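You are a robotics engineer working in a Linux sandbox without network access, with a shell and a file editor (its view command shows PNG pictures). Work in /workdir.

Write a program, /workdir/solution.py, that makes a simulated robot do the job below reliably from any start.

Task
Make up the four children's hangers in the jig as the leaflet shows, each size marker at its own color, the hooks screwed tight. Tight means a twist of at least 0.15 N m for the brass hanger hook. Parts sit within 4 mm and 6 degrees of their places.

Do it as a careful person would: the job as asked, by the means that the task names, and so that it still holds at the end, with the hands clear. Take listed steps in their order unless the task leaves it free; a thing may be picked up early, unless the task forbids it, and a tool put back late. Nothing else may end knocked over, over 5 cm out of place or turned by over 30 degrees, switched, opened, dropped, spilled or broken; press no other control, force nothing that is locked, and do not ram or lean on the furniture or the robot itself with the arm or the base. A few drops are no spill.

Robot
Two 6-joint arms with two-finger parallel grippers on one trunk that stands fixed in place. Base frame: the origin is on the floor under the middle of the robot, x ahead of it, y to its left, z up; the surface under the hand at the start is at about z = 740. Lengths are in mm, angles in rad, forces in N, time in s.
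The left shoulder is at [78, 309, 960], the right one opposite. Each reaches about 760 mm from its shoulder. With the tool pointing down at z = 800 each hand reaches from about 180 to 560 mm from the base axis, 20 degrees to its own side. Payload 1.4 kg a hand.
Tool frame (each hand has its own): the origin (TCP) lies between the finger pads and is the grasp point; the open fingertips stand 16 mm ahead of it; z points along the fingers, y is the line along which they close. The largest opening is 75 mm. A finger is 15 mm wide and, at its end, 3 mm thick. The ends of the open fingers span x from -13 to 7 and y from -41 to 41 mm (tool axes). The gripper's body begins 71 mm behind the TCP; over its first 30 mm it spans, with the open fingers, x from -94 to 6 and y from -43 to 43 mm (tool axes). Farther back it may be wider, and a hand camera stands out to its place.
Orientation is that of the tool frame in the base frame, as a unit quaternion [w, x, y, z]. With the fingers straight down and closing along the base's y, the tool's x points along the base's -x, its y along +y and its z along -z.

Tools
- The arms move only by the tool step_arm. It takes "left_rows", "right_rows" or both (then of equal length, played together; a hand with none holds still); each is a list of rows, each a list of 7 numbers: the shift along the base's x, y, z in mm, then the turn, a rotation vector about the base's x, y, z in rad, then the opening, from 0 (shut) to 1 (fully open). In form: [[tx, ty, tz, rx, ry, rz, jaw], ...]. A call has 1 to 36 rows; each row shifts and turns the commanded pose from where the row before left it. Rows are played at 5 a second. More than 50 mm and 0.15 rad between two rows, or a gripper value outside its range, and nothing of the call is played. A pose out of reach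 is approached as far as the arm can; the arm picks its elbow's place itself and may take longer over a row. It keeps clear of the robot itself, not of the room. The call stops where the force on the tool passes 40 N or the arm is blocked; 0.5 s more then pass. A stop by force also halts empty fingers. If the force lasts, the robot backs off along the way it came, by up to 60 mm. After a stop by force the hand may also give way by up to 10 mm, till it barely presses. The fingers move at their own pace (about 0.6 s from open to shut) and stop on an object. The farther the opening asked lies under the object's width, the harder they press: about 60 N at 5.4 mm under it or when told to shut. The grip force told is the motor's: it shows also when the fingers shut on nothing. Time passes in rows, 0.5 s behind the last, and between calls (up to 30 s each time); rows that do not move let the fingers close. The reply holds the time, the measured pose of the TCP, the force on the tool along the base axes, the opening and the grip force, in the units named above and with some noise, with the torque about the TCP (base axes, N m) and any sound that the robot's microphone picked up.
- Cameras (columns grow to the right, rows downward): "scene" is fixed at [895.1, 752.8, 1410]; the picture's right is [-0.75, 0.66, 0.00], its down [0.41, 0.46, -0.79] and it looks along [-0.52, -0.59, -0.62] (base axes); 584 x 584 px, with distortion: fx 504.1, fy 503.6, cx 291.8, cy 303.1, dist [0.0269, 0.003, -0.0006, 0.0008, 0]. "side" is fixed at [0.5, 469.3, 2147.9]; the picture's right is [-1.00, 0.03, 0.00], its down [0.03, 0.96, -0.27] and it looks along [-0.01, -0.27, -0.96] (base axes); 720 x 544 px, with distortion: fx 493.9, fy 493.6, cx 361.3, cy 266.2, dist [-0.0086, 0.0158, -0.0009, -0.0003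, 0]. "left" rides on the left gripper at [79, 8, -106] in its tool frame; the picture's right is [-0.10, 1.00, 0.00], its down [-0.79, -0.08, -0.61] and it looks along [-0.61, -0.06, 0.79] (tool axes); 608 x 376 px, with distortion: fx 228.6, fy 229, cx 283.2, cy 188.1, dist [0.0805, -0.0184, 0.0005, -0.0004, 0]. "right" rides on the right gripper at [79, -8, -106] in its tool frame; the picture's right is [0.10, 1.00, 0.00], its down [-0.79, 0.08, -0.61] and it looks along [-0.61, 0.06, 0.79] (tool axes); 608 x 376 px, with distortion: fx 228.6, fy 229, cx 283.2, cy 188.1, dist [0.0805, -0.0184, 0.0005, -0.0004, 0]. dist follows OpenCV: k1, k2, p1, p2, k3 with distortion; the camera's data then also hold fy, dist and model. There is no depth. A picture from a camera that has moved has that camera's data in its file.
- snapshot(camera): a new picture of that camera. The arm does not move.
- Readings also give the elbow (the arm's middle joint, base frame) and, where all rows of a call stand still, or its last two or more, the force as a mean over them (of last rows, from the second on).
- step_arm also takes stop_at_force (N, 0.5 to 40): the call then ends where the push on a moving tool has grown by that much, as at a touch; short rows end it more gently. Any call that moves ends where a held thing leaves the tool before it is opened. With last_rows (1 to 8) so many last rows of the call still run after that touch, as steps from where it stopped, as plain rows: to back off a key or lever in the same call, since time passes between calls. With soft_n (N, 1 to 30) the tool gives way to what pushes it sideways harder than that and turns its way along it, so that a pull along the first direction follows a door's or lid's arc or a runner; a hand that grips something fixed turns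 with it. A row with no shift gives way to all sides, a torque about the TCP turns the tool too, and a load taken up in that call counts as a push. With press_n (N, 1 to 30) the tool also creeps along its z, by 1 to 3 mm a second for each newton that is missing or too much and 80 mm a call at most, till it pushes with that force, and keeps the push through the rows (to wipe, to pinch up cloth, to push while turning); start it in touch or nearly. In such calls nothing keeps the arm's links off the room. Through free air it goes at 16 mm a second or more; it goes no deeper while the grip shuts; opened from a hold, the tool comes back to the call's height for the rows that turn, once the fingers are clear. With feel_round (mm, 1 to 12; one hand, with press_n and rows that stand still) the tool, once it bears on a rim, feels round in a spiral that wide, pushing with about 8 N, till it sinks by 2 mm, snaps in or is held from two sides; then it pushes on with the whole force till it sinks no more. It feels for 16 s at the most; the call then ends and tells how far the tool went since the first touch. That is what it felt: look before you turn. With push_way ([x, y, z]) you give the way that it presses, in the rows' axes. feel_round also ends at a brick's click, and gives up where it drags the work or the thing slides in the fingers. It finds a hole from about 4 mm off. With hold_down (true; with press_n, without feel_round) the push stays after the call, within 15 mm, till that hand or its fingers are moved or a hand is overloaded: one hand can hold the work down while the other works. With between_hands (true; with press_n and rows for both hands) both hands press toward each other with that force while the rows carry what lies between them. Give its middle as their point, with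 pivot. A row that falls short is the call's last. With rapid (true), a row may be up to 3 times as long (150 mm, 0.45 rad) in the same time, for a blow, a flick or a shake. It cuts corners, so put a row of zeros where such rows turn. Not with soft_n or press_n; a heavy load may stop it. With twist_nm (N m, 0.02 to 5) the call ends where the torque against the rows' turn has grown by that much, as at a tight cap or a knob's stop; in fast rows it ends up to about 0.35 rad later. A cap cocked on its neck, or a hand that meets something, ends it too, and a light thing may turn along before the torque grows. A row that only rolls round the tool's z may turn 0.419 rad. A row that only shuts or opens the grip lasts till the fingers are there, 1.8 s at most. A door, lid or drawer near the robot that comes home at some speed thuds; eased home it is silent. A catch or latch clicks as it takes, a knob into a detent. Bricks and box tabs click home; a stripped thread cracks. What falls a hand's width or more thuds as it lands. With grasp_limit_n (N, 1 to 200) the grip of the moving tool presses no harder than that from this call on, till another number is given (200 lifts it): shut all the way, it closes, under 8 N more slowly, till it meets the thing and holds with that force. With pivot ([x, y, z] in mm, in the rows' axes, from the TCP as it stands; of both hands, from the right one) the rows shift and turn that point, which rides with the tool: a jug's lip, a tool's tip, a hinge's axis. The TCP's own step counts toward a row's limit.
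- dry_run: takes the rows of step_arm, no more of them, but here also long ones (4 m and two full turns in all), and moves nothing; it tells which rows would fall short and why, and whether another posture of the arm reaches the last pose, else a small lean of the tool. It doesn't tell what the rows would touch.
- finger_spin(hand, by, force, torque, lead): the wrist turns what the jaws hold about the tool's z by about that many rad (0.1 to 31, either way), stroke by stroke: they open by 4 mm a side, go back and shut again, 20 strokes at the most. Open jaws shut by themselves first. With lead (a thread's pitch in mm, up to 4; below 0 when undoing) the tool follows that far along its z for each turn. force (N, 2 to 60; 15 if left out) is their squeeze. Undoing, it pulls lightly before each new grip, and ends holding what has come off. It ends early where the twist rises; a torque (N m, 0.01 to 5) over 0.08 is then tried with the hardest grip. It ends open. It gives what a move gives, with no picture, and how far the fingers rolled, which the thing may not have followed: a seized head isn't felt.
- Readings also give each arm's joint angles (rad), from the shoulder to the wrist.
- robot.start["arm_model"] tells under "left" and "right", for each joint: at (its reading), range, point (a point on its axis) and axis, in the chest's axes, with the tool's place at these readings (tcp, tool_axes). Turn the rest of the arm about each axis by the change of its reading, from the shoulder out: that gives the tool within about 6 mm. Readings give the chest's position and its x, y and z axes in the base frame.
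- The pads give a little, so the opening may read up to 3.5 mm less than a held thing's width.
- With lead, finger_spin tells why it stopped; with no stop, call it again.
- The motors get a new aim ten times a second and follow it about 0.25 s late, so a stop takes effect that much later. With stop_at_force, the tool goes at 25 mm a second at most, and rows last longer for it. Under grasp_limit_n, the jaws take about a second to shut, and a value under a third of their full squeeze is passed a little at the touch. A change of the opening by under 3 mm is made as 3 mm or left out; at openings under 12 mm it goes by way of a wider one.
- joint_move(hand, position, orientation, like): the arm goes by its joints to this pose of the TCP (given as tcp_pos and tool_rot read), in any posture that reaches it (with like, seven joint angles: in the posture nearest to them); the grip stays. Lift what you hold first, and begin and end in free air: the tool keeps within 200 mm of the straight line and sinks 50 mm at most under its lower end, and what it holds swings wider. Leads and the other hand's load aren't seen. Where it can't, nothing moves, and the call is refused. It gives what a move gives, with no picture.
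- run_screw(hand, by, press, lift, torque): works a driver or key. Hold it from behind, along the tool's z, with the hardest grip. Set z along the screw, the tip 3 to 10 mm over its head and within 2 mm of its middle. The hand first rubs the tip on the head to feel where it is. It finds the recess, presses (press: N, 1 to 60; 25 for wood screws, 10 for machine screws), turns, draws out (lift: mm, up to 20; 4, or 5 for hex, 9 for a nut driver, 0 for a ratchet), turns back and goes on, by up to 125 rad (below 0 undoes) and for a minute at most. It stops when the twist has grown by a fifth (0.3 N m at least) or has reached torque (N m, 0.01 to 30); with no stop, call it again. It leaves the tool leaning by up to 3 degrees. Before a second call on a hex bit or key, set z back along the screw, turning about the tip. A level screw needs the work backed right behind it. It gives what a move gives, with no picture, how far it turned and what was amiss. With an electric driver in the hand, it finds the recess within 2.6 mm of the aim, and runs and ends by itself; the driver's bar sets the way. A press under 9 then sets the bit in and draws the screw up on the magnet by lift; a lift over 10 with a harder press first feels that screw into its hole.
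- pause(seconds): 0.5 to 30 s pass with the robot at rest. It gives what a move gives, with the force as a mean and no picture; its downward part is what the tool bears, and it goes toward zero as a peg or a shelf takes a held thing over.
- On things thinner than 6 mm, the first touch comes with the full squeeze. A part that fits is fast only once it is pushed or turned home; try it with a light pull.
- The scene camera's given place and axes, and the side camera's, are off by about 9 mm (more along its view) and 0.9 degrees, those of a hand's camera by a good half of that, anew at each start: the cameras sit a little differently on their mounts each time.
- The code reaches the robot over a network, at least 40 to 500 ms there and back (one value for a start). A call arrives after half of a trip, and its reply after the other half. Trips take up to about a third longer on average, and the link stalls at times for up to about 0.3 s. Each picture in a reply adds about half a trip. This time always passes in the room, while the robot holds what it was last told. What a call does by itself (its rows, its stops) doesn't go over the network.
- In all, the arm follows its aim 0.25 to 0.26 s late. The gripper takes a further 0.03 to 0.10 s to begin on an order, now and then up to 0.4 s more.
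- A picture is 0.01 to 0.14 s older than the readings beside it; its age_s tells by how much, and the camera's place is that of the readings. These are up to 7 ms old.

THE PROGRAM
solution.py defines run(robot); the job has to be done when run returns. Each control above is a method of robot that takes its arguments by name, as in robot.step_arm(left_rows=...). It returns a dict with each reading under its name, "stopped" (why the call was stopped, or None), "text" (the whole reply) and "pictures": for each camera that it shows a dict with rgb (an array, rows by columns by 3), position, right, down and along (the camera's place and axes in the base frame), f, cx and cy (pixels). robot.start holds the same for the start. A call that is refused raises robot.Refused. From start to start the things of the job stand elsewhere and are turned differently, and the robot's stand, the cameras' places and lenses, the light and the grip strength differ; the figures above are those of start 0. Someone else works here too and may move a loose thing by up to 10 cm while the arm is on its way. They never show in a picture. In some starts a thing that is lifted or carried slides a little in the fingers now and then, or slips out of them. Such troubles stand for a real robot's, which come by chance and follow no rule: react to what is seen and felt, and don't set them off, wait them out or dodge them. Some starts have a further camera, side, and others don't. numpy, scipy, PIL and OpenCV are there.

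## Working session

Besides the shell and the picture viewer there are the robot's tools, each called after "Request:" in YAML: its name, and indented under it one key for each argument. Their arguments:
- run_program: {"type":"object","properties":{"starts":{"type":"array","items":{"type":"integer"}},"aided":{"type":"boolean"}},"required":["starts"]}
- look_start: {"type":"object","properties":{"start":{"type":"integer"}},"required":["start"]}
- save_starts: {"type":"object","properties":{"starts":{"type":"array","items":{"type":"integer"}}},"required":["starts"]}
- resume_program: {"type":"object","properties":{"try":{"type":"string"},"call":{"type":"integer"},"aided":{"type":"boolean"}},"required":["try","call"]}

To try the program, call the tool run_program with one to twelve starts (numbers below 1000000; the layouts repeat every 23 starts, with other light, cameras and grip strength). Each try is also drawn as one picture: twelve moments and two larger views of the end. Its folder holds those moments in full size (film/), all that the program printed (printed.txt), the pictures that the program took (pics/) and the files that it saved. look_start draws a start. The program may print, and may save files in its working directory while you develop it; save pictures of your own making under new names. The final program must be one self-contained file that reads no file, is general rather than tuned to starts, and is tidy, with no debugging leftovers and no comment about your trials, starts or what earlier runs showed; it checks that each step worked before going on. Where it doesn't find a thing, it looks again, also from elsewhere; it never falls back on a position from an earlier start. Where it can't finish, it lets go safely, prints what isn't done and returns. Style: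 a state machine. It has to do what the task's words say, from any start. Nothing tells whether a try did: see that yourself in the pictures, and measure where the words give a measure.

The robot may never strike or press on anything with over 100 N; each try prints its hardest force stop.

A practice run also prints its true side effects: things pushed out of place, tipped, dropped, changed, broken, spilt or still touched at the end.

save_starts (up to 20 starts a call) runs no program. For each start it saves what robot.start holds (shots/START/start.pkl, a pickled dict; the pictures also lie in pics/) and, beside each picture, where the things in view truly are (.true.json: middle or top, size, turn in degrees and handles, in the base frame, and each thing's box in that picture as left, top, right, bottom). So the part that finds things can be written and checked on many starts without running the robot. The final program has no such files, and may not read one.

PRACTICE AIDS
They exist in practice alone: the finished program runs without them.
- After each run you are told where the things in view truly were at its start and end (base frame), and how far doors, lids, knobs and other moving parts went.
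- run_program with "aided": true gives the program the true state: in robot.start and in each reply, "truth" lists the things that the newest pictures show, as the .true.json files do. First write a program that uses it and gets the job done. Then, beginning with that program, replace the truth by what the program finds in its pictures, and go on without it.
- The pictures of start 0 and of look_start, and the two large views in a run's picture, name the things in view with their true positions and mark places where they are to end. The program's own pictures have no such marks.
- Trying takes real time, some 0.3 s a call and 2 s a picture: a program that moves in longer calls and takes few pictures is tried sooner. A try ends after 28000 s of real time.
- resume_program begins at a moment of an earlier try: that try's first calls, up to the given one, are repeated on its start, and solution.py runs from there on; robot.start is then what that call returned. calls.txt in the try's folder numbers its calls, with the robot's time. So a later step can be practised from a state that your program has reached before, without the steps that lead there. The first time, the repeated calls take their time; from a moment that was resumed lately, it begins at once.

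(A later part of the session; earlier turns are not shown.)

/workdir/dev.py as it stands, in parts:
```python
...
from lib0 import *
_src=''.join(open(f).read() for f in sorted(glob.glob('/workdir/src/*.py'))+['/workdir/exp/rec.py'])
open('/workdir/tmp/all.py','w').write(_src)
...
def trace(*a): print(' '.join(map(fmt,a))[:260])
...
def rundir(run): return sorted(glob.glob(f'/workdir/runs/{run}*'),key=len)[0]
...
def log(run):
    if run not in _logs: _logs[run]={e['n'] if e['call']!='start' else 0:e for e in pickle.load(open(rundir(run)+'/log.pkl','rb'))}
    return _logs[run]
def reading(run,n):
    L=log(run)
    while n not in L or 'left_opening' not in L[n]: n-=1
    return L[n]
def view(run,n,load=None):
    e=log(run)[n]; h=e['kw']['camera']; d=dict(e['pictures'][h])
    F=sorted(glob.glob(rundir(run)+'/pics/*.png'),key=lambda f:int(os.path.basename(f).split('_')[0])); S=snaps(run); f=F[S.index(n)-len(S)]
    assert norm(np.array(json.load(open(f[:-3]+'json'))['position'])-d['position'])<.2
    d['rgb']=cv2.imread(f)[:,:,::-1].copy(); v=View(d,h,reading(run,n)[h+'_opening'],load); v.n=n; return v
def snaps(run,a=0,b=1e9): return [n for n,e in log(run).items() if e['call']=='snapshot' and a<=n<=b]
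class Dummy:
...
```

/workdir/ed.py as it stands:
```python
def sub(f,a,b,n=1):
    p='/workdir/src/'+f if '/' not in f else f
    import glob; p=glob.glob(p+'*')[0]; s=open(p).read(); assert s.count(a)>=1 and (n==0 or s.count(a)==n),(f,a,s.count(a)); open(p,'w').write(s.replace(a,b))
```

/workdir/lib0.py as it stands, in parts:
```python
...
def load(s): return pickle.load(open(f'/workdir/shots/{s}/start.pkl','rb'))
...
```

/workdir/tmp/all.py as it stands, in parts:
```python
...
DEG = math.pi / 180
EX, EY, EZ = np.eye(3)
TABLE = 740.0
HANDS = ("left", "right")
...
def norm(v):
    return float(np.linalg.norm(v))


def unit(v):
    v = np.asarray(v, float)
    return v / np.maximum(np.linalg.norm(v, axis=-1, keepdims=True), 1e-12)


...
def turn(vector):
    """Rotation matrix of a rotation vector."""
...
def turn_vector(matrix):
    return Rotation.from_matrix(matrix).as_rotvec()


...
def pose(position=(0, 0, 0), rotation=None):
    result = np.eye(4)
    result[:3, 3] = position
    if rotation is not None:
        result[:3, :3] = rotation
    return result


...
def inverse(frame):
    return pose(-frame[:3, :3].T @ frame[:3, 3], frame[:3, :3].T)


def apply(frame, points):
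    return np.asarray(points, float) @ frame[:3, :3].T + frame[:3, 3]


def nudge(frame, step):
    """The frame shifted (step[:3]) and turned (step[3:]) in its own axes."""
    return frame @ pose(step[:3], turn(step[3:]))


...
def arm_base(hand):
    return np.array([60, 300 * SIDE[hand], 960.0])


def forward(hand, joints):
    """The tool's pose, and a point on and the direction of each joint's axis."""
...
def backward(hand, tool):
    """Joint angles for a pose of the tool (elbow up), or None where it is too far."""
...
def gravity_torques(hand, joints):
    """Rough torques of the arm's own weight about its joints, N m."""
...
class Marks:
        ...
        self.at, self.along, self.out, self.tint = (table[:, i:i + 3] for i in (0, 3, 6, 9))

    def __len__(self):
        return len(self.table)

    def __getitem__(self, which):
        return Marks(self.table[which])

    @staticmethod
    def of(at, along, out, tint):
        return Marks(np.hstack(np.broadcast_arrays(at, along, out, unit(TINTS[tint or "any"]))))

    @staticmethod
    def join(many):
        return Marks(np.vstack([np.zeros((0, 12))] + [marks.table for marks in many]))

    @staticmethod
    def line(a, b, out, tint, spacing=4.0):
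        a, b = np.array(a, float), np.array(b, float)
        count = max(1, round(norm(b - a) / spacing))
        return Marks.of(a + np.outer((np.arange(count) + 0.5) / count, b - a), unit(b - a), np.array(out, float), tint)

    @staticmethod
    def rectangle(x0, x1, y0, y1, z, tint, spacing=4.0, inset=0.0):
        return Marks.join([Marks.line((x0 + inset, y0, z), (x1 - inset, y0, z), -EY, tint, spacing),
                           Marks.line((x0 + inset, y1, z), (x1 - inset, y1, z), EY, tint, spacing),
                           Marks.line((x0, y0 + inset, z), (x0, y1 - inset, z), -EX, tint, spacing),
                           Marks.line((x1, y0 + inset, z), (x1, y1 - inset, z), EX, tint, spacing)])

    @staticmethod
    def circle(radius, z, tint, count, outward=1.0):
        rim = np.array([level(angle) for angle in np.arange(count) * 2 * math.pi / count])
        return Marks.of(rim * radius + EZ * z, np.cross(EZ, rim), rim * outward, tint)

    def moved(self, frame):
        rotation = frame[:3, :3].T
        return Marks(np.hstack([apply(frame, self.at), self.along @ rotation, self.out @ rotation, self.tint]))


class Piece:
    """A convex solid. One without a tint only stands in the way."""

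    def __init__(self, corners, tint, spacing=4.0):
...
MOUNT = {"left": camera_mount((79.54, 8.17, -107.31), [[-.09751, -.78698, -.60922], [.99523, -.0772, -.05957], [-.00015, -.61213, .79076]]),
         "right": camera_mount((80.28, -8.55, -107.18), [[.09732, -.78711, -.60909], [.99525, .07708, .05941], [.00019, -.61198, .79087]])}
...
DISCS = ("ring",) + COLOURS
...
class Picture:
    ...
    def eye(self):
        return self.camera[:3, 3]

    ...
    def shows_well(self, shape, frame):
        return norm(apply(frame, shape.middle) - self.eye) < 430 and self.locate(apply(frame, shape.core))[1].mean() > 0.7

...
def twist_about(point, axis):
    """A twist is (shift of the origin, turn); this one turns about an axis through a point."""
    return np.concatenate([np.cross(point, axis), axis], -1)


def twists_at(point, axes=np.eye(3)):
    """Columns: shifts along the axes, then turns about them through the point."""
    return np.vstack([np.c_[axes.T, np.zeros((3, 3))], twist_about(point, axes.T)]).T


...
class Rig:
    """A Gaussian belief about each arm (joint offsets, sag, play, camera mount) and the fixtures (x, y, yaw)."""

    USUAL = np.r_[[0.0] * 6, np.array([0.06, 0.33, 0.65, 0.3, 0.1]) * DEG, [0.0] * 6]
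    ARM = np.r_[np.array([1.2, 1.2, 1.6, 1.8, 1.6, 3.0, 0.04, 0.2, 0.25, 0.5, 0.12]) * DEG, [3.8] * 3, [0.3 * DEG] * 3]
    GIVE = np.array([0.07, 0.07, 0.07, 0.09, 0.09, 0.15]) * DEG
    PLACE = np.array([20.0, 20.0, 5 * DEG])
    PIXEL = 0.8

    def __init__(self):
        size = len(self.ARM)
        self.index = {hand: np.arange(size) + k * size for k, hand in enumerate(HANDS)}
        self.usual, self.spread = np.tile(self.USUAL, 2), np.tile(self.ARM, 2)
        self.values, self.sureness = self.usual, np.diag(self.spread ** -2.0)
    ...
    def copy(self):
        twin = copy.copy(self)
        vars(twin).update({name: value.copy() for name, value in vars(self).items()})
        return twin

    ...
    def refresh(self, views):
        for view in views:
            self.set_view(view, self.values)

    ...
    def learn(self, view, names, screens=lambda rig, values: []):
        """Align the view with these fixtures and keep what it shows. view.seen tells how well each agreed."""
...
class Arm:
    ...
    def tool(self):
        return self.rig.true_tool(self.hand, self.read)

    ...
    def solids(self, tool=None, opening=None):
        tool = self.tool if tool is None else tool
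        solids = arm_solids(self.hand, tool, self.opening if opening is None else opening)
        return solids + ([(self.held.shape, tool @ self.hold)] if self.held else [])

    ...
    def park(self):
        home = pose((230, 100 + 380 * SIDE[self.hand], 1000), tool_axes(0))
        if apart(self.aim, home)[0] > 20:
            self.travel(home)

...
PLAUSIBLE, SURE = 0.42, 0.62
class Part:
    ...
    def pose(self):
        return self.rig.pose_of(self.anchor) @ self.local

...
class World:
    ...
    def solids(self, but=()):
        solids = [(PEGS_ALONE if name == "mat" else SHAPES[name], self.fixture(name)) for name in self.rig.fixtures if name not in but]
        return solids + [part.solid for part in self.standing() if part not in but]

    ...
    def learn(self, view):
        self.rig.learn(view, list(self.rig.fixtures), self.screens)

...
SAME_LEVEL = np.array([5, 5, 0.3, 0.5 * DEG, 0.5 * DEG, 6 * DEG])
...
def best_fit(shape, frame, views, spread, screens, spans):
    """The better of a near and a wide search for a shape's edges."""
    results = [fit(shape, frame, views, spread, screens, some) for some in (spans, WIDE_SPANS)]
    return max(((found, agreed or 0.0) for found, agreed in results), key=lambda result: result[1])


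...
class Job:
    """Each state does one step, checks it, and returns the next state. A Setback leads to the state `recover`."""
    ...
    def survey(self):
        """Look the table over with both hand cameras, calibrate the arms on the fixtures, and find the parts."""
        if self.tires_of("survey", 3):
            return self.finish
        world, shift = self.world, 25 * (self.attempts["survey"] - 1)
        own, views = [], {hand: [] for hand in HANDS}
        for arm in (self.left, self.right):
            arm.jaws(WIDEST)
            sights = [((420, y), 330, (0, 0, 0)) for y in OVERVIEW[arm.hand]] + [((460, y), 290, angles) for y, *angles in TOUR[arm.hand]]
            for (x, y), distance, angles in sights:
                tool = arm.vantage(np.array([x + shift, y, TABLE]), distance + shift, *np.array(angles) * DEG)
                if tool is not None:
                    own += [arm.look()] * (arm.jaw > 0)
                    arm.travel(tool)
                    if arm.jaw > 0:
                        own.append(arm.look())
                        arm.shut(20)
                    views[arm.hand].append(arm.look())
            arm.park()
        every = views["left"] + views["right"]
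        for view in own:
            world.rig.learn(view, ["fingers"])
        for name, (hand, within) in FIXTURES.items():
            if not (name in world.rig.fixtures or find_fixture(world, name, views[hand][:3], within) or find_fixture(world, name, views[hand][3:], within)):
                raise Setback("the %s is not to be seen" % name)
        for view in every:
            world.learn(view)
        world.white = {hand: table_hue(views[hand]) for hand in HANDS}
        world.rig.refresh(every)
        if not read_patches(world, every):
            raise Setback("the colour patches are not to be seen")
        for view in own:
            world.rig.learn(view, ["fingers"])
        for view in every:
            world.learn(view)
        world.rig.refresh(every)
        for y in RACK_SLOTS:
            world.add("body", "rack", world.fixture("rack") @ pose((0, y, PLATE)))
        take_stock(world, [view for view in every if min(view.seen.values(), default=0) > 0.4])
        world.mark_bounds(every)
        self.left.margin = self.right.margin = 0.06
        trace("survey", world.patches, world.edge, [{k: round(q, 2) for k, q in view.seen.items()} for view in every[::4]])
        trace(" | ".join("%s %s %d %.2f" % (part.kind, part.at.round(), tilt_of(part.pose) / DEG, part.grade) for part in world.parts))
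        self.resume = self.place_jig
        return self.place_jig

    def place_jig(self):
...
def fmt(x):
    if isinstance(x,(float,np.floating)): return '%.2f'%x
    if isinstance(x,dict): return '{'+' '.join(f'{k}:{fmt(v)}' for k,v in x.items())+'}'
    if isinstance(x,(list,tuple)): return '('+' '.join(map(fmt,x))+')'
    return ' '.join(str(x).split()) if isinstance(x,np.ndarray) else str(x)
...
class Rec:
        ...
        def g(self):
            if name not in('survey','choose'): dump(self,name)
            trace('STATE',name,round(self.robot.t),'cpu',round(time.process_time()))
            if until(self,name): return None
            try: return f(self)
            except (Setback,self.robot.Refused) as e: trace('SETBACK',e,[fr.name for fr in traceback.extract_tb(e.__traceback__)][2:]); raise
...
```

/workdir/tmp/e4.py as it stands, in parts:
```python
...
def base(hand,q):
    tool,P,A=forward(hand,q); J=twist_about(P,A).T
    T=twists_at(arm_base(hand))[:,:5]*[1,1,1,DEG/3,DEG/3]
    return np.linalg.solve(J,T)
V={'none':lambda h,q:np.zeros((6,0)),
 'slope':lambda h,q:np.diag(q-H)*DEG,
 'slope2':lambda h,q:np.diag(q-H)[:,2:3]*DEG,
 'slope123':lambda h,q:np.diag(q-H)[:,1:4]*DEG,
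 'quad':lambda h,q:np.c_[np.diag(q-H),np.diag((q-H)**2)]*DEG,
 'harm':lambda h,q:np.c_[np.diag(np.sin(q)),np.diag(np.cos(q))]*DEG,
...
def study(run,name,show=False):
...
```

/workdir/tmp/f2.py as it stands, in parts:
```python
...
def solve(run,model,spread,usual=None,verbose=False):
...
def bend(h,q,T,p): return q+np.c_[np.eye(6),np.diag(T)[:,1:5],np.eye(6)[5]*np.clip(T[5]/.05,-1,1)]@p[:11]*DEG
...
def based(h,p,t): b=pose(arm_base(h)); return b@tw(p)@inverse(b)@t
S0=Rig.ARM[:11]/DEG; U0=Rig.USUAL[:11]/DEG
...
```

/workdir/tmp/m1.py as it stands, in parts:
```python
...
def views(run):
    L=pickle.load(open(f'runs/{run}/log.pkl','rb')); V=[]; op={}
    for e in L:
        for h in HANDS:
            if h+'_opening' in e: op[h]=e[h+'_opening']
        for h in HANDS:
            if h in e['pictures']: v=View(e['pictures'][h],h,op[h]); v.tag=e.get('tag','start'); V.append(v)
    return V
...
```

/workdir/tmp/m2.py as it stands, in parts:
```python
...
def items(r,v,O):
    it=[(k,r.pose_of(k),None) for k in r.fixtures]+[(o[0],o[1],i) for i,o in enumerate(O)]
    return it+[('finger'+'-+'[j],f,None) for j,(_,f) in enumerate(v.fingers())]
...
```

```bash
cd /workdir; cat > tmp/f3.py <<'E'
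exec(open('tmp/f2.py').read())
def jac(h,q):
    t,P,A=forward(h,q); return np.r_[np.cross(A,t[:3,3]-P).T,A.T],t
def mk(kind):
    def f(h,q,T,p):
        J,t=jac(h,q); lam=p[19]
        if kind=='pos3':
            d=np.r_[0,0,0,p[16:19]]*DEG; Jp=J[:3,:3]; d[:3]=-Jp.T@np.linalg.solve(Jp@Jp.T+lam**2*np.eye(3),J[:3]@d)
        elif kind=='pos6':
            d=np.r_[0,0,0,p[16:19]]*DEG; Jp=J[:3]; d=d-Jp.T@np.linalg.solve(Jp@Jp.T+lam**2*np.eye(3),Jp@d)
        else:
            K=J*np.r_[1,1,1,200,200,200][:,None]; d=K.T@np.linalg.solve(K@K.T+lam**2*np.eye(6),np.r_[0,0,0,K[3:,3:]@p[16:19]*DEG])
        return based(h,np.r_[p[11:16],0],forward(h,bend(h,q,T,p)+d)[0])
    return f,np.r_[S0,10,10,10,1,1,4,4,4,10],np.r_[U0,[0]*8,20]
M={k:mk(k) for k in ('pos3','pos6','six')}
for run in RUNS:
  for name,m in M.items():
    print(run[4:],name,solve(run,*m),solve.last[2][1].round(1),flush=True)
E
(OMP_NUM_THREADS=1 python3 -c "RUNS=['023_start1'];exec(open('tmp/f3.py').read())" &
sleep 3; OMP_NUM_THREADS=1 python3 -c "RUNS=['023_start21'];exec(open('tmp/f3.py').read())"; wait)
```

```text
start1 pos3 0.57 1.52 yaw -1.4 [-0.2  2.7 -3.6  6.   3.6 -0.  -0.1  0.4  1.2  0.6  0.1  6.2 -1.1 -1.1  0.1 -0.8 -2.  -1.4 -0.5  8.8]
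start21 pos3 0.57 0.97 yaw -0.4 [-0.8  0.9 -1.4  4.4 -0.8 -6.   0.   0.3  0.8  0.6  0.1  7.1  1.2 -2.6 -0.5 -0.9 -0.3 -0.1  0.4 18.2]
start21 pos6 0.58 0.97 yaw -0.4 [-0.8  0.8 -1.3  4.4 -0.8 -6.   0.   0.3  0.8  0.6  0.1  6.8  1.2 -3.1 -0.5 -1.  -0.2 -0.3  0.5 19.8]
start1 pos6 0.58 1.58 yaw -1.4 [-0.2  1.8 -3.7  5.5  3.6 -0.2 -0.   0.5  1.3  1.  -0.   5.7 -1.4 -3.7  0.1 -0.9 -1.7 -1.5 -0.3  8.5]
start21 six 0.57 0.98 yaw -0.4 [-0.8  0.8 -1.3  4.4 -0.8 -5.8  0.   0.3  0.8  0.6  0.1  7.1  1.3 -3.  -0.5 -0.9 -0.1 -0.1  0.2 18.6]
start1 six 0.56 1.75 yaw -1.3 [ -0.3   1.3  -3.3   5.5   3.4  -0.2   0.    0.4   1.4   0.5   0.1   6.6  -0.8  -4.2   0.   -0.9  -0.2  -1.    0.  -25.1]
```

```bash
cd /workdir; cat > tmp/f5.py <<'E'
exec(open('tmp/f2.py').read())
run='023_start1'
out,values=pickle.load(open(f'tmp/cam_{run}.pkl','rb'))
rows=[]
for e in out:
    m=[m for m in e['meas'] if m[0]=='mat']
    if e['hand']!='right' or not m or any(np.abs(e['joints']-o[0]).max()<.06 for o in rows): continue
    _,_,F,r,b=m[0]; tool=e['camera']@inverse(e['mount']); K=np.linalg.inv(twists_at(tool[:3,3])); sd=np.sqrt(np.abs(np.diag(K@np.linalg.pinv(r.T@r)@K.T)))
    if sd[:3].max()>1.5 or np.linalg.cond(r)>1e6: continue
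    t=-np.linalg.solve(r,b); F=pose(t[:3],turn(t[3:]))@F
    rows.append((e['joints'],pose((498,-145,TABLE))@inverse(F)@tool,e['n'],e['load']))
def res(p,f):
    o=[]
    for q,true,n,_ in rows:
        t=f('right',q,gravity_torques('right',q),p); R=turn(-EZ*q[0])
        o.append(np.r_[R@(true[:3,3]-t[:3,3]),R@turn_vector(true[:3,:3]@t[:3,:3].T)/DEG])
    return np.array(o)
f=M['base'][0]; sp=np.r_[S0*3,30,30,30,1,1]
s=least_squares(lambda x:np.r_[(res(x*sp,f)/[1,1,1,.2,.2,.2]).ravel(),x],np.zeros(16)); print((s.x*sp).round(1)); r=res(s.x*sp,f); print(r.std(0).round(2).tolist())
for (q,_,n,l),x in sorted(zip(rows,r),key=lambda a:a[0][0][2])[::2]: print(n,q.round(1),x.round(1),round(l))
E
python3 -c "exec(open('tmp/f5.py').read())"
```

```text
[  1.2  -1.8  -0.9   8.2   2.5  -0.2   0.2  -0.4   1.2   0.1  -0.2  17.6  -0.9 -20.7   0.4  -1.1]
[2.58, 3.4, 1.35, 0.16, 0.28, 0.44]
1399 [ 0.   1.1  0.5  1.3  1.5 -0. ] [-5.5  6.1 -1.6 -0.   0.4  1.1] 0
1349 [0.5 1.1 0.6 1.2 1.6 0.8] [-3.6  7.1 -2.   0.   0.1  0.6] 0
1533 [ 0.   1.   0.7  1.3  1.4 -0.8] [-2.9  4.3 -1.4 -0.3  0.4  0.8] 0
1516 [ 0.4  1.   0.7  1.2  1.4 -0.8] [-1.9  5.  -1.3  0.   0.3  0.7] 0
1355 [ 0.1  1.   0.7  1.1  1.4 -0.8] [-2.1  4.1 -1.5 -0.2  0.3  0.6] 0
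1430 [ 0.1  1.   0.8  1.2  1.5 -0. ] [-2.2  1.4 -1.1  0.1  0.   0.4] 0
1531 [0.1 0.9 0.8 1.2 1.6 0.8] [-1.4  1.7 -0.5 -0.1  0.3  0.2] 0
1498 [0.5 0.9 0.8 1.1 1.6 0.8] [ 0.1  1.8 -1.6 -0.  -0.1  0.2] 0
1109 [ 0.4  1.1  0.8  0.7  1.2 -0.6] [-3.4  3.3 -0.2 -0.  -0.4  0.5] 0
359 [0.5 1.  0.9 1.1 1.6 0.7] [-3.5  2.5  0.5  0.2  0.1  0.2] 0
800 [0.2 1.1 0.9 1.2 1.5 0.2] [-3.5  3.3  0.7  0.2  0.1  0.8] 0
1351 [0.1 0.9 0.9 1.  1.6 0.8] [-0.9  1.5 -0.8 -0.3  0.1  0.1] 0
1496 [ 0.5  0.9  0.9  1.   1.5 -0. ] [ 0.7  2.3 -0.3 -0.2  0.1 -0.1] 0
954 [ 0.1  1.   0.9  0.9  1.4 -0.7] [-2.4  0.7  0.  -0.2  0.   0.1] 0
1353 [ 0.1  0.9  0.9  1.   1.5 -0. ] [-0.3  1.9 -0.6 -0.1 -0.2  0.3] 0
750 [0.4 1.  0.9 0.7 1.6 0.7] [-2.   1.3  1.4 -0.1 -0.6  0.3] 0
454 [-0.2  1.1  1.   1.1  1.1  0.9] [-3.9 -0.6  2.4 -0.1 -0.3 -0. ] 0
952 [0.1 1.  1.  0.9 1.6 0.7] [-1.5 -0.1  1.1 -0.3 -0.  -0.2] 0
622 [0.6 0.9 1.  0.9 1.6 0.7] [-0.6  0.3  0.9  0.2 -0.3  0. ] 0
1474 [ 0.5  0.9  1.   0.8  1.5 -0. ] [ 1.2 -2.1  0.2  0.  -0.5  0. ] 0
56 [0.7 0.7 1.  1.3 1.9 0.3] [ 5.6 -4.1 -0.5  0.2  0.  -0.8] 0
798 [ 0.2  0.9  1.1  1.   1.4 -0.7] [ 0.2 -1.5  0.7 -0.1 -0.1 -0.1] 0
1172 [0.6 0.9 1.1 0.9 1.6 0.4] [ 0.7 -1.2  1.1  0.1 -0.4  0.1] 0
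1140 [0.5 0.9 1.1 0.9 1.6 0.3] [ 0.2 -1.   1.1  0.1 -0.4 -0. ] 0
514 [ 0.3  0.8  1.2  0.9  1.4 -0.7] [ 0.9 -4.1  1.4 -0.1 -0.3 -0.5] 0
512 [0.3 0.8 1.3 0.9 1.6 0.7] [ 1.4 -3.4  1.5  0.1 -0.2 -0.5] 0
406 [0.7 0.9 1.3 0.9 1.5 0.7] [ 1.5 -5.7  2.2  0.3 -0.4 -0.4] 44
68 [0.4 0.6 1.3 1.2 1.6 1.6] [ 3.8 -1.8 -0.8  0.2 -0.1 -0.5] 0
1165 [ 0.6  0.6  1.4  1.   1.4 -0.8] [ 4.  -3.9 -0.4 -0.  -0.1 -0.1] 0
558 [ 0.2  0.7  1.4  0.8  1.5 -0.7] [-0.4 -3.7  1.  -0.1 -0.3 -0.7] 0
687 [ 0.3  0.7  1.4  0.8  1.4 -0.7] [-0.  -3.6  1.  -0.1 -0.2 -0.7] 0
1161 [0.6 0.6 1.5 0.9 1.6 0.8] [ 4.  -2.9 -1.   0.1  0.  -0.1] 0
1131 [ 0.5  0.7  1.5  0.8  1.4 -0.7] [ 2.3 -5.4  0.3  0.1 -0.3 -0.4] 0
1163 [ 0.6  0.6  1.5  0.9  1.5 -0. ] [ 3.3 -3.3 -1.5 -0.1 -0.1 -0.1] 0
269 [ 0.7  0.7  1.5  0.8  1.4 -0.7] [ 1.2 -6.3 -0.4  0.  -0.3 -0.6] 0
267 [0.7 0.6 1.5 0.8 1.6 0.7] [ 1.9 -3.1 -0.3  0.   0.1 -0.5] 0
272 [0.8 0.6 1.8 0.4 1.8 0.5] [-1.6 -6.   1.6  0.5 -0.1 -0.4] 0
392 [0.3 0.3 2.  0.6 1.6 0.7] [-2.3 -2.  -0.3  0.4  0.3 -0.4] 0
640 [ 0.8  0.4  2.1 -0.1  1.6  0.1] [-2.9 -6.7  3.4  0.1 -0.3 -0.4] 32
```

```bash
cd /workdir; cat > tmp/e8.py <<'E'
__name__='x'
exec(open('tmp/e4.py').read())
B=lambda h,q:base(h,q)*[3,3,2,1,3]
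runs=['023_start%d'%s for s in (1,21,20,12,30)]
def go(name,f):
    V[name]=lambda h,q:np.c_[B(h,q),f(h,q)]
    print('%-8s'%name,' | '.join('%.2f %.2f %.2f'%tuple(study(r,name)) for r in runs)); 
    for r in runs[:2]: study(r,name); print('     ',study.last[2][-f('left',H+.3).shape[1]:].round(1).tolist(),(study.last[2][17:28]/DEG).round(1))
go('inv',lambda h,q:np.eye(6)*(1/np.sin(np.clip(q[2]-.24,.15,1.57))-1)*DEG)
go('sq',lambda h,q:np.eye(6)*max(0,1.5-q[2])**2*DEG*2)
go('cot',lambda h,q:np.eye(6)/np.tan(max(q[2]-.24,.15))*DEG)
go('lin',lambda h,q:np.eye(6)*(1.5-q[2])*DEG*2)
go('lin+sq',lambda h,q:np.c_[np.eye(6)*(1.5-q[2]),np.eye(6)*(1.5-q[2])**2]*DEG*2)
def axes(h,q):
    tool,P,A=forward(h,q); J=twist_about(P,A).T; ts=[]
    for k in (1,2,3):
        u=unit(P[k+1]-P[k]); ts+=[twist_about(P[k:k+1],u[None])[0],twist_about(P[k:k+1],np.cross(u,A[k])[None])[0]]
    return np.linalg.solve(J,np.array(ts).T)*2*DEG
go('axes',axes)
E
python3 -c "exec(open('tmp/e8.py').read())"
```

```text
inv      0.50 0.73 0.84 | 0.47 0.60 0.85 | 0.45 0.53 0.52 | 0.50 0.36 0.50 | 0.33 0.37 0.39
      [0.8, -2.3, 4.9, -1.8, -0.1, 0.1] [-2.   0.1  0.3  4.1  2.4 -0.7  0.   0.   0.8  0.9  0. ]
      [0.4, -1.6, 3.1, -1.0, -0.3, 0.3] [-1.8  0.5  0.4  3.6 -0.8 -5.6  0.   0.1  0.8  0.6  0.1]
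sq       0.50 0.64 0.71 | 0.47 0.57 0.78 | 0.45 0.53 0.51 | 0.51 0.36 0.52 | 0.33 0.37 0.39
      [0.8, -1.7, 3.9, -1.2, -0.1, 0.1] [-2.1  0.4  0.4  4.   2.4 -0.7  0.   0.   0.7  0.9  0. ]
      [0.4, -1.6, 3.1, -0.9, -0.3, 0.3] [-1.8  0.5  0.5  3.5 -0.8 -5.7  0.   0.1  0.7  0.6  0.1]
cot      0.50 0.82 0.82 | 0.47 0.67 0.90 | 0.45 0.50 0.51 | 0.51 0.36 0.53 | 0.33 0.38 0.39
      [0.6, -0.6, 1.5, -0.1, -0.1, 0.1] [-2.4  0.7  0.4  3.9  2.4 -0.7  0.  -0.1  1.1  0.8 -0. ]
      [0.2, -0.3, 0.7, 0.1, -0.1, 0.2] [-1.8  0.6  0.5  3.7 -0.8 -5.6  0.   0.   1.2  0.5  0.1]
lin      0.50 1.03 1.04 | 0.47 0.75 1.13 | 0.45 0.49 0.50 | 0.53 0.36 0.54 | 0.34 0.38 0.41
      [0.6, 0.1, 0.2, 0.6, -0.0, 0.1] [-2.4  1.4 -0.7  4.3  2.3 -0.7 -0.  -0.   1.3  0.7 -0. ]
      [0.1, -0.2, 0.2, 0.2, -0.0, 0.1] [-1.7  0.5  0.2  3.8 -0.8 -5.5  0.   0.1  1.3  0.6  0.1]
lin+sq   0.50 0.68 0.70 | 0.47 0.64 0.91 | 0.45 0.49 0.50 | 0.51 0.36 0.53 | 0.33 0.37 0.39
      [0.3, -0.5, 0.8, -0.3, 0.0, 0.0, 0.4, -0.6, 1.8, -0.1, -0.2, 0.1] [-2.3  0.4 -1.1  4.1  2.4 -0.7  0.1  0.2  0.6  0.7 -0. ]
      [0.2, -0.5, 0.7, -0.1, -0.0, 0.1, 0.1, -0.3, 0.8, -0.1, -0.3, -0.1] [-1.8  0.3  0.3  3.4 -0.7 -5.6  0.1  0.2  0.8  0.8  0.1]
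axes     0.51 1.28 1.46 | 0.47 0.84 1.39 | 0.45 0.52 0.53 | 0.53 0.36 0.55 | 0.34 0.38 0.41
      [-0.5, 0.5, 0.4, -0.0, 0.2, -2.7] [-2.1  1.3 -3.7  5.  -3.5 -0.6  0.   0.5  1.5  0.7  0.1]
      [-0.1, 0.2, -0.0, -0.0, -0.1, 0.2] [-1.8  0.4 -0.8  4.5 -0.8 -5.4  0.   0.2  0.8  0.6  0.1]
```

```bash
cd /workdir; cat > tmp/f3.py <<'E'
exec(open('tmp/f2.py').read())
def mk(q0,pw):
    def f(h,q,T,p):
        d=np.array([[1,0,0,0,0,0],[0,-.47,1,-.3,0,0],[0,0,0,1,0,0]]).T@p[16:19]*max(0,q0-q[2])**pw*DEG
        return based(h,np.r_[p[11:16],0],forward(h,bend(h,q,T,p)+d)[0])
    return f,np.r_[.5,S0[1:],10,10,10,1,1,1.5,5,1],np.r_[U0,[0]*8]
for run in RUNS:
  for q0,pw in ((1.5,2),)+(((1.25,1),(1.8,3)) if run[9:] in('1','21') else ()):
    print(run[9:],q0,solve(run,*mk(q0,pw)),flush=True)
    if pw==2:
        for p in solve.last[2]: print('    ',p[:6].round(1),p[6:11].round(2).tolist(),p[11:16].round(1),p[16:].round(1))
E
(OMP_NUM_THREADS=1 python3 -c "RUNS=['023_start1','023_start12','023_start15'];exec(open('tmp/f3.py').read())" > tmp/o1.txt &
sleep 3; OMP_NUM_THREADS=1 python3 -c "RUNS=['023_start21','023_start20','023_start30'];exec(open('tmp/f3.py').read())"; wait); cat tmp/o1.txt; grep -n "joint_errors\|true_tool\|read_joints\|rig.index\|\.bends\|rig.mount\|rig.values" src/*.py | grep -v "^src/e_rig" | cut -c1-170; grep -n "def nudge" -A6 src/a_geom.py;  grep -n "def twists_at" -A8 src/a_geom.py
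```

```text
21 1.5 0.56 0.68 yaw 0.1
     [-0.1  0.2  0.2  0.3  0.1 -1.3] [0.05, -0.04, 0.6, 0.76, 0.14] [-8.4 -3.7 -1.9  0.1 -0.8] [ 0.3 -1.1  0.2]
     [-0.5  0.7  0.1  3.7 -0.8 -5.7] [0.0, 0.18, 0.76, 0.8, 0.11] [10.7  1.5 -0.9 -0.3 -0.9] [1.  5.2 0.3]
21 1.25 0.56 0.71 yaw 0.2
21 1.8 0.56 0.68 yaw 0.1
20 1.5 0.56 0.60 yaw 0.2
     [ 0.   0.2  0.5 -1.6  0.8 -1.4] [0.04, 0.06, 0.44, 0.99, 0.09] [-4.6 -2.5 -0.2  0.1 -1.1] [ 0.2 -1.2  0.1]
     [-0.2  0.4  0.2  1.1 -0.8 -4.1] [0.07, -0.03, 0.63, 1.05, 0.11] [ 5.3  1.2 -3.4  0.  -1.3] [-0.  -0.7  0.2]
30 1.5 0.44 0.45 yaw -0.3
     [-0.2  0.3 -0.7 -0.2 -1.6  2.7] [0.04, 0.15, 0.26, 0.65, 0.13] [-1.   0.2 -0.9  0.2 -0.6] [ 0.2 -0.8  0.1]
     [-0.3  0.3 -0.2  1.4  0.2 -4.6] [0.04, 0.05, 0.43, 0.49, 0.1] [ 0.9 -0.4 -3.1 -0.2 -0.9] [-0.  -0.4  0.2]
1 1.5 0.58 0.71 yaw -0.6
     [ 0.1 -0.3 -0.7 -1.6 -1.   0.6] [0.06, 0.11, 0.46, 0.92, 0.15] [-9.8 -2.6 -1.3  0.1 -0.5] [ 0.1 -0.9  0.2]
     [-0.3  0.5  0.   4.   2.3 -0.6] [0.03, 0.08, 0.65, 1.0, 0.05] [12.1 -1.1 -1.4  0.1 -0.7] [ 1.7  8.5 -0.4]
1 1.25 0.58 0.78 yaw -0.6
1 1.8 0.57 0.70 yaw -0.6
12 1.5 0.61 0.45 yaw -0.1
     [ 0.1 -0.3 -0.1 -3.   0.2 -1.4] [0.05, 0.0, 0.35, 0.92, 0.13] [-7.2 -1.4 -0.9  0.1 -0.4] [-0.1  1.  -0.7]
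     [-0.3 -0.3  0.3  0.7 -0.8  1. ] [0.06, 0.06, 0.5, 0.49, 0.14] [ 9.7 -2.4 -3.2 -0.2 -0.9] [ 0.  -0.6  0. ]
15 1.5 0.60 0.41 yaw -0.1
     [-0.3  0.5 -0.3  1.4 -1.3 -2.1] [0.04, 0.05, 0.4, 1.03, 0.16] [ 4.   2.4 -2.7  0.2 -0.9] [-0.1 -0.5 -0.1]
     [-0.1  0.2 -0.3 -0.7 -0.2  1.8] [0.05, 0.06, 0.57, 0.69, 0.11] [-5.9 -0.  -1.1 -0.2 -0.8] [-0.  -1.   0.1]
src/f_arm.py:36:        return self.rig.true_tool(self.hand, self.read)
src/f_arm.py:41:        return self.rig.true_tool(self.hand, self.command)
src/f_arm.py:47:        return min(joint_room(self.rig.read_joints(self.hand, tool)), joint_room(backward(self.hand, tool)))
src/f_arm.py:55:        joints = self.rig.read_joints(self.hand, tool)
src/f_arm.py:171:                return self.rig.read_joints(self.hand, above)
src/f_arm.py:189:        start, end = backward(self.hand, self.command), self.rig.read_joints(self.hand, tool)
src/f_arm.py:197:            at = forward(self.hand, joints + self.rig.joint_errors(self.hand, joints))[0]
src/g_world.py:194:        old = world.rig.values[world.rig.fixtures[name]]
src/g_world.py:230:    world.rig.place("jig", SHAPES["jig"], world.rig.values[world.rig.fixtures["jig"]] + (0, 0, side * math.pi))
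80:def nudge(frame, step):
81-    """The frame shifted (step[:3]) and turned (step[3:]) in its own axes."""
82-    return frame @ pose(step[:3], turn(step[3:]))
83-
84-
85-def difference(a, b):
86-    """The step for which nudge(a, step) is b."""
```

```bash
cd /workdir; cp -r src tmp/src_023; cat > tmp/p1.py <<'E'
from ed import *
sub('e_','''    """A Gaussian belief about each arm (joint offsets, sag, play, camera mount) and the fixtures (x, y, yaw)."""

    USUAL = np.r_[[0.0] * 6, np.array([0.06, 0.33, 0.65, 0.3, 0.1]) * DEG, [0.0] * 6]
    ARM = np.r_[np.array([1.2, 1.2, 1.6, 1.8, 1.6, 3.0, 0.04, 0.2, 0.25, 0.5, 0.12]) * DEG, [3.8] * 3, [0.3 * DEG] * 3]
''','''    """A Gaussian belief about each arm (errors of its joints, its stand and its camera's mount) and the fixtures (x, y, yaw)."""

    JOINTS, STAND, CAMERA = slice(0, 14), slice(14, 20), slice(20, 26)
    USUAL = np.r_[[0.0] * 6, np.array([0.045, 0.06, 0.5, 0.8, 0.12, 0, 0, 0]) * DEG, 0, 0, -1.8, 0, -0.8 * DEG, 0, [0.0] * 6]
    ARM = np.r_[np.array([0.5, 0.6, 0.6, 2.3, 1.5, 3.2, 0.03, 0.1, 0.2, 0.3, 0.08, 0.8, 3.5, 0.4]) * DEG,
                9, 6, 2, np.array([0.25, 0.3, 0.1]) * DEG, [3.8] * 3, [0.3 * DEG] * 3]
    STRETCHED = np.array([[1, 0, 0, 0, 0, 0], [0, -0.47, 1, -0.3, 0, 0], [0, 0, 0, 1, 0, 0]]).T
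''')
sub('e_','''    @staticmethod
    def bends(hand, joints):
        """How much each of an arm's eleven error terms bends each joint."""
        torques = gravity_torques(hand, joints)
        return np.c_[np.eye(6), np.diag(torques)[:, 1:5], np.eye(6)[5] * np.clip(torques[5] / 0.05, -1, 1)]

    def joint_errors(self, hand, joints):
        return self.bends(hand, joints) @ self.values[self.index[hand][:11]] + self.give[hand]

    def true_tool(self, hand, read):
        joints = backward(hand, read)
        return read if joints is None else forward(hand, joints + self.joint_errors(hand, joints))[0]

    def read_joints(self, hand, tool):
        """The joint readings at which the tool truly has this pose; None if there are none."""
        joints = backward(hand, tool)
        if joints is None:
            return None
        return joints - self.joint_errors(hand, joints - self.joint_errors(hand, joints))

    def mount(self, hand, values=None):
        return nudge(MOUNT[hand], (self.values if values is None else values)[self.index[hand][11:]])

    def set_view(self, view, values):
        """Put the view where these values say; gives the twists of its tool and of its camera alone, per value."""
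        own, bends = self.index[view.hand], self.bends(view.hand, view.joints)
        view.tool, points, axes = forward(view.hand, view.joints + bends @ values[own[:11]] + view.give)
        view.camera = view.tool @ self.mount(view.hand, values)
        arm, mount = np.zeros((2, 6, len(values) + 6))
        arm[:, -6:] = twist_about(points, axes).T
        arm[:, own[:11]] = arm[:, -6:] @ bends
        mount[:, own[11:]] = twists_at(view.eye, view.camera[:3, :3])
        return arm, mount
''','''    def bends(self, hand, joints):
        """How much each error term bends each joint: offsets, sag, the wrist's play, and what grows as the arm stretches."""
        torques, stretch = gravity_torques(hand, joints), max(0.0, 1.5 - joints[2]) ** 2
        return np.c_[np.eye(6), np.diag(torques)[:, 1:5], np.eye(6)[5] * np.clip(torques[5] / 0.05, -1, 1), self.STRETCHED * stretch]

    def joint_errors(self, hand, joints):
        return self.bends(hand, joints) @ self.values[self.index[hand][self.JOINTS]] + self.give[hand]

    def stand(self, hand, values):
        """How an arm is displaced as a whole."""
        return nudge(pose(arm_base(hand)), values[self.index[hand][self.STAND]]) @ pose(-arm_base(hand))

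    def tool_at(self, hand, joints):
        """The tool's true pose at these joint readings."""
        return self.stand(hand, self.values) @ forward(hand, joints + self.joint_errors(hand, joints))[0]

    def true_tool(self, hand, read):
        joints = backward(hand, read)
        return read if joints is None else self.tool_at(hand, joints)

    def read_joints(self, hand, tool):
        """The joint readings at which the tool truly has this pose; None if there are none."""
        read = true = backward(hand, inverse(self.stand(hand, self.values)) @ tool)
        for _ in range(0 if true is None else 2 if true[2] > 1.3 else 5):
            read = true - self.joint_errors(hand, read)
        return read

    def set_view(self, view, values):
        """Put the view where these values say; gives the twists of its tool and of its camera alone, per value."""
        own, bends, stand = self.index[view.hand], self.bends(view.hand, view.joints), self.stand(view.hand, values)
        tool, points, axes = forward(view.hand, view.joints + bends @ values[own[self.JOINTS]] + view.give)
        view.tool = stand @ tool
        view.camera = view.tool @ nudge(MOUNT[view.hand], values[own[self.CAMERA]])
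        arm, mount = np.zeros((2, 6, len(values) + 6))
        arm[:, -6:] = twist_about(apply(stand, points), axes @ stand[:3, :3].T).T
        arm[:, own[self.JOINTS]] = arm[:, -6:] @ bends
        arm[:, own[self.STAND]] = twists_at(apply(stand, arm_base(view.hand)))
        mount[:, own[self.CAMERA]] = twists_at(view.eye, view.camera[:3, :3])
        return arm, mount
''')
sub('f_','at = forward(self.hand, joints + self.rig.joint_errors(self.hand, joints))[0]','at = self.rig.tool_at(self.hand, joints)')
sub('m_','''        world, shift = self.world, 25 * (self.attempts["survey"] - 1)
        own, views''','''        shift = 25 * (self.attempts["survey"] - 1)
        own, views''')
sub('m_','''            arm.park()
        every = views["left"] + views["right"]
''','''            arm.park()
        self.take_in(own, views)
        self.left.margin = self.right.margin = 0.06
        self.resume = self.place_jig
        return self.place_jig

    def take_in(self, own, views):
        """Learn from the survey's views, of the hands' own fingers and of the table."""
        world, every = self.world, views["left"] + views["right"]
''')
sub('m_','''        self.left.margin = self.right.margin = 0.06
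        trace("survey"''','''        trace("survey"''')
sub('m_','''for part in world.parts))
        self.resume = self.place_jig
        return self.place_jig
''','''for part in world.parts))
''')
E
python3 tmp/p1.py 2>&1 || PYTHONPATH=. python3 tmp/p1.py; grep -n "rig.mount\|\.mount(" src/*.py; ls runs | grep "^02[0-3]" | tr '\n' ' '
cat > tmp/g1.py <<'E'
from dev import *
import dev
def surveyed(run):
    first=int(os.path.basename(sorted(glob.glob(rundir(run)+'/st/*.pkl'))[0])[:4]); r=Dummy(); r.start=reading(run,first); j=Job(r)
    vs={h:[view(run,n) for n in snaps(run,0,first) if log(run)[n]['kw']['camera']==h] for h in HANDS}
    dev.trace=lambda *a:None
    j.take_in(vs['left'][:2]+vs['right'][:2],{h:vs[h][2:] for h in HANDS}); j.vs=vs
    return j,first
if __name__=='__main__':
  for run in RUNS:
    t0=time.time()
    try: j,first=surveyed(run)
    except Setback as e: print(run,e); continue
    w=j.world; g=w.rig; T={}
    truth=[t for n in snaps(run,0,first) for t in log(run)[n].get('truth') or []]
    err=[min([np.array(t['centre'])-p.at for t in truth if ('ring' in t['name'] or 'marker' in t['name'])],key=norm) for p in w.parts if p.kind in DISCS] if truth else np.zeros((1,3))
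    weak=sum(min(v.seen.values(),default=1)<.4 for h in HANDS for v in j.vs[h][2:])
    print(run,'parts',len(w.parts),'sure',sum(p.grade>SURE for p in w.parts),'weak',weak,'matyaw %.1f'%(g.values[g.fixtures['mat']][2]/DEG),'err',np.median(err,0),'stretch',g.values[[12,38]]/DEG,'J3',g.values[[3,29]]/DEG,'t',round(time.time()-t0),flush=True)
E
```

```text
020_start18 020_start2 020_start4 021_start0 021_start1 021_start11 021_start3 021_start4 021_start7 021_start8 021_start9 022_start1 022_start10 022_start11 022_start12 022_start13 022_start14 022_start15 022_start16 022_start3 022_start4 022_start5 022_start6 023_start1 023_start12 023_start14 023_start15 023_start17 023_start19 023_start20 023_start21 023_start22 023_start23 023_start25 023_start30 
```

```bash
cd /workdir; (OMP_NUM_THREADS=1 python3 -c "RUNS=['023_start%d'%s for s in (1,12,14,15,17,19,20)]+['022_start%d'%s for s in (3,4,5,6)];exec(open('tmp/g1.py').read())" > tmp/o1.txt 2>&1 &
sleep 3; OMP_NUM_THREADS=1 python3 -c "RUNS=['023_start%d'%s for s in (21,22,23,25,30)]+['022_start%d'%s for s in (10,11,13,16)]+['021_start8','021_start9'];exec(open('tmp/g1.py').read())" > tmp/o2.txt 2>&1; wait); cat tmp/o1.txt tmp/o2.txt
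```

```text
023_start1 parts 16 sure 16 weak 0 matyaw -0.6 err [6.8 7.1 0.4] stretch [-0.1  6. ] J3 [-1.8  3.8] t 18
023_start12 parts 16 sure 16 weak 0 matyaw -0.0 err [-5.5 -0.9 -0.1] stretch [ 2.4 -0.6] J3 [-3.1  0.5] t 24
023_start14 parts 16 sure 15 weak 0 matyaw -0.0 err [ 1.1  0.1 -0.1] stretch [ 0.4 -0.3] J3 [ 1.1 -1.4] t 23
023_start15 parts 16 sure 16 weak 0 matyaw -0.2 err [ 1.8  0.2 -0.1] stretch [-0.4 -0.3] J3 [ 1.3 -0.8] t 20
023_start17 parts 16 sure 15 weak 0 matyaw -1.2 err [ 2.8  1.3 -0.1] stretch [0.7 1. ] J3 [-1.8  3. ] t 25
023_start19 parts 16 sure 15 weak 0 matyaw -0.7 err [ 4.   4.2 -0.1] stretch [-0.  -0.3] J3 [0.4 0.4] t 23
023_start20 parts 16 sure 16 weak 0 matyaw 0.3 err [-0.7 -1.   0.1] stretch [-0.8 -0.8] J3 [-1.2  0.9] t 51
022_start3 parts 15 sure 15 weak 0 matyaw 0.1 err [ 9.3 -2.6 -0.1] stretch [2.4 0.2] J3 [3.5 0.2] t 28
022_start4 parts 16 sure 16 weak 0 matyaw -2.1 err [ 0.3  1.7 -0.1] stretch [-2.1 -0.6] J3 [-0.1  0.6] t 31
022_start5 parts 16 sure 15 weak 0 matyaw -0.5 err [9.1 3.1 0.3] stretch [0.4 0.6] J3 [1.  2.1] t 30
022_start6 parts 16 sure 16 weak 2 matyaw -0.1 err [ 1.1 -0.  -0.1] stretch [-0.3  0.2] J3 [-1.4  1.7] t 20
023_start21 parts 16 sure 16 weak 0 matyaw 0.2 err [ 8.2  1.2 -0.1] stretch [0.7 5.1] J3 [0.  3.6] t 18
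023_start22 parts 16 sure 16 weak 0 matyaw -0.4 err [-6.4  1.6 -0.1] stretch [1.4 0.1] J3 [-1.9 -1.1] t 21
023_start23 parts 16 sure 16 weak 0 matyaw 6.9 err [-1.3  1.3 -0.1] stretch [ 0.  -0.1] J3 [-1.8  1.3] t 18
023_start25 parts 15 sure 15 weak 0 matyaw -0.3 err [ 3.8  4.3 -0.1] stretch [1.  0.7] J3 [-0.6  1.4] t 22
023_start30 parts 16 sure 16 weak 0 matyaw -0.3 err [ 2.2  5.2 -0.1] stretch [0.3 0.2] J3 [0.1 1.3] t 22
022_start10 parts 16 sure 16 weak 0 matyaw -0.1 err [-2.3  0.7 -0.1] stretch [ 0.1 -0.6] J3 [-1.  -0.5] t 29bash:  9153 Killed                     OMP_NUM_THREADS=1 python3 -c "RUNS=['023_start%d'%s for s in (21,22,23,25,30)]+['022_start%d'%s for s in (10,11,13,16)]+['021_start8','021_start9'];exec(open('tmp/g1.py').read())" > tmp/o2.txt 2>&1
```

```bash
cd /workdir; cat > tmp/g2.py <<'E'
__name__='x'
exec(open('tmp/g1.py').read())
for run,ns in (('023_start1',(750,752,755,800,1403,1406,1408)),('023_start21',(695,1006,1011,1024)),('022_start10',(1097,1294))):
    j,first=surveyed(run); w=j.world; del w.rig.fixtures['jig']; w.parts=[p for p in w.parts if p.kind=='hook']
    for n in ns:
        v=view(run,n); w.rig.refresh([v]); before=v.tool.copy(); w.learn(v)
        hs=[p for p in w.parts if v.shows_well(*p.solid)]
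        if not hs: print(n,'none'); continue
        p=min(hs,key=lambda p:norm(p.at-v.eye))
        f,q=best_fit(*p.solid,[v],SAME_LEVEL,w.solids([p]),(5,3,2,2))
        print(run,n,'J2 %.2f'%v.joints[2],fmt(v.seen),'moved',v.tool[:3,3]-before[:3,3],'hook',p.at,'q %.2f'%q,apply(f,p.shape.middle)-p.at)
    dev._logs.clear()
E
python3 -c "exec(open('tmp/g2.py').read())"
```

```text
023_start1 750 J2 0.95 {mat:0.83} moved [-1.2  0.8 -1.4] hook [624.3 -66.2 747.9] q 0.86 [ 1.5  0.6 -0.1]
023_start1 752 J2 0.88 {rack:0.07 mat:0.87} moved [-0.5 -1.  -1.5] hook [624.4 -66.1 747.9] q 0.85 [1.1 0.2 0. ]
023_start1 755 J2 0.77 {} moved [0. 0. 0.] hook [624.4 -66.1 747.9] q 0.58 [4.4 0.8 0.5]
023_start1 800 J2 0.86 {mat:0.88} moved [-1.8  0.1 -2.1] hook [ 536.8 -212.9  752.4] q 0.41 [1.3 0.8 0. ]
023_start1 1403 J2 0.93 {rack:0.18 mat:0.95} moved [ 1.1 -1.3  0.1] hook [ 536.9 -212.8  752.4] q 0.03 [1.5 5.9 0. ]
023_start1 1406 J2 0.55 {rack:0.47 mat:0.82} moved [-1.4 -3.8 -4. ] hook [624.6 -66.1 747.9] q 0.01 [-0.5  0.7  0. ]
023_start1 1408 J2 0.66 {} moved [0. 0. 0.] hook [753.2 -71.  744. ] q 0.85 [ 3.3  2.8 -0. ]
023_start21 695 J2 0.45 {mat:0.86} moved [-4.4 -1.3 -4.3] hook [497.9   7.  749.1] q 0.69 [ 1.8  1.9 -0.1]
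023_start21 1006 J2 1.35 {mat:0.87} moved [ 0.  -0.9 -0.1] hook [ 484.2 -118.   751.6] q 0.00 [ 0.  -0.2  0. ]
023_start21 1011 J2 0.61 {rack:0.80 mat:0.86} moved [-3.5 -5.3 -3.8] hook [ 503. -184.  746.] q 0.67 [ 0.1 -0.4 -0.2]
023_start21 1024 J2 0.65 {rack:0.83 mat:0.82} moved [-2.1 -4.5 -2.6] hook [ 503.9 -184.   746. ] q 0.64 [ 0.1 -0.3 -0. ]
022_start10 1097 J2 0.53 {} moved [0. 0. 0.] hook [693.9 -48.8 743.6] q 0.83 [-1.  -1.5  0.3]
022_start10 1294 J2 0.57 {} moved [0. 0. 0.] hook [693.9 -48.8 743.6] q 0.78 [-0.9 -1.3  0.2]
```

```bash
cd /workdir; sed -i "s#glob.glob('/workdir/src/\*.py')#glob.glob(os.environ.get('SRC','/workdir/src')+'/*.py')#" dev.py; W=160 ./tr.sh 023_start20 560 665 | head -40; cat src/l_mount.py | sed -n '/^def wing_grips/,/^def /p;/^def straighten/,/^def /p'; grep -n "def wing_grips" -A16 src/i_grips.py src/k_jig.py | cut -d- -f3-
```

```text
 602 == ring 3 3
 602 straighten 3 [-60.5 0. 43.5] [ 0.1 -0.1 -1. ]
 610 SETBACK the fingers missed the hanger (straighten)
 618 seen jig ({jig:0.64 mat:0.84} {jig:0.63 rack:0.81 mat:0.88} {jig:0.62 rack:0.98 mat:0.90}) [-0. 0. 0. 0. 0. -0.]
 618 == ring 3 4
 618 straighten 3 [-60.5 0. 43.5] [ 0.1 -0.1 -1. ]
 628 SETBACK the fingers missed the hanger (straighten)
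 636 seen jig ({jig:0.64 mat:0.85} {jig:0.61 rack:0.82 mat:0.87} {jig:0.55 rack:1.00 mat:0.89}) [-0. 0. 0. 0. 0. -0.]
 636 == ring 3 5
 636 straighten 3 [-60.5 0. 43.5] [ 0.1 -0.1 -1. ]
 651   seated [-1. 0.4 2.2] [-1.2 1. 14.9]
 659   hanger 3 0.69 moved [-4.9 6.7 1. ] off [-8.3 -0.4 1. 0.1 -3.3 0.4]
 659 == ring 3 6
 665   found ring 0.90 [337.7 74.7 811.7] 19
 665 == ring 3 7
def straighten(arm, slot):
    """Lift a hanger a little by one wing and set it down in the middle of its slot."""
    world = arm.world
    parts = world.stack(slot)
    body = parts[0]
    move = max(slot_poses(world, slot), key=lambda frame: frame[:3, 0] @ body.pose[:3, 0]) @ inverse(body.pose)
    grip = best_grip(arm, body, list(wing_grips()), lambda g: strain(arm, shifted(move @ body.pose @ g.local, EZ * 4)) < np.inf)
    if grip is None:
        raise Setback("the hanger cannot be reached")
    trace("straighten", slot, grip.local[:3, 3], (body.pose @ grip.local)[:3, 2])
    arm.make_way(body.at)
    arm.jaws(grip.opening)
    arm.travel(shifted(body.pose @ grip.local, EZ * HOVER))
    arm.observe()
    descend(arm, body.pose @ grip.local, 25.0)
    arm.shut(SQUEEZE["body"])
    if abs(arm.opening - grip.width) > 3:
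        raise Setback("the fingers missed the hanger")
    arm.push(EZ * 3)
    lower_into_slot(arm, move @ body.pose @ grip.local)
    for part in parts:
        part.put(move @ part.pose)
    arm.jaws(grip.opening)
    back_off(arm)
src/i_grips.py:48:def wing_grips():
    """A body by the faces of a wing, beyond the jig's walls."""
    for side, (x, z), flip, pitch in itertools.product((1, -1), ((60, 33), (75, 27), (90, 21)), (0, math.pi), (0, 10, 20, 30, 38)):
        yield Grip(pad_at(np.array([side * x, 0.0, z]), tool_axes(flip, pitch * DEG), 5.5), 30.0, BODY_WIDTH, pitch / 10 + x / 20)


def rim_grips(shape):
    """A disc from above, across its rim, with the fingertips near the lower face."""
    radius, half = shape.high[0], shape.high[2]
    for yaw, pitch, raised in itertools.product(np.arange(0, 360, 15) * DEG, (0, 10, 20, 28, 35), (0, 2)):
        local = pad_at(EZ * (min(0.0, 6.0 - half) + raised), tool_axes(yaw, pitch * DEG), 3.3 + 0.02 * pitch)
        for spare in (16, 9):
            yield Grip(local, 2 * radius + spare, 2 * radius, pitch / 10 + raised + (16 - spare) / 5)


def barrel_grips(shape):
    """A disc that lies on its rim; the more the tool leans along its axis, the better it can be stood up."""
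```

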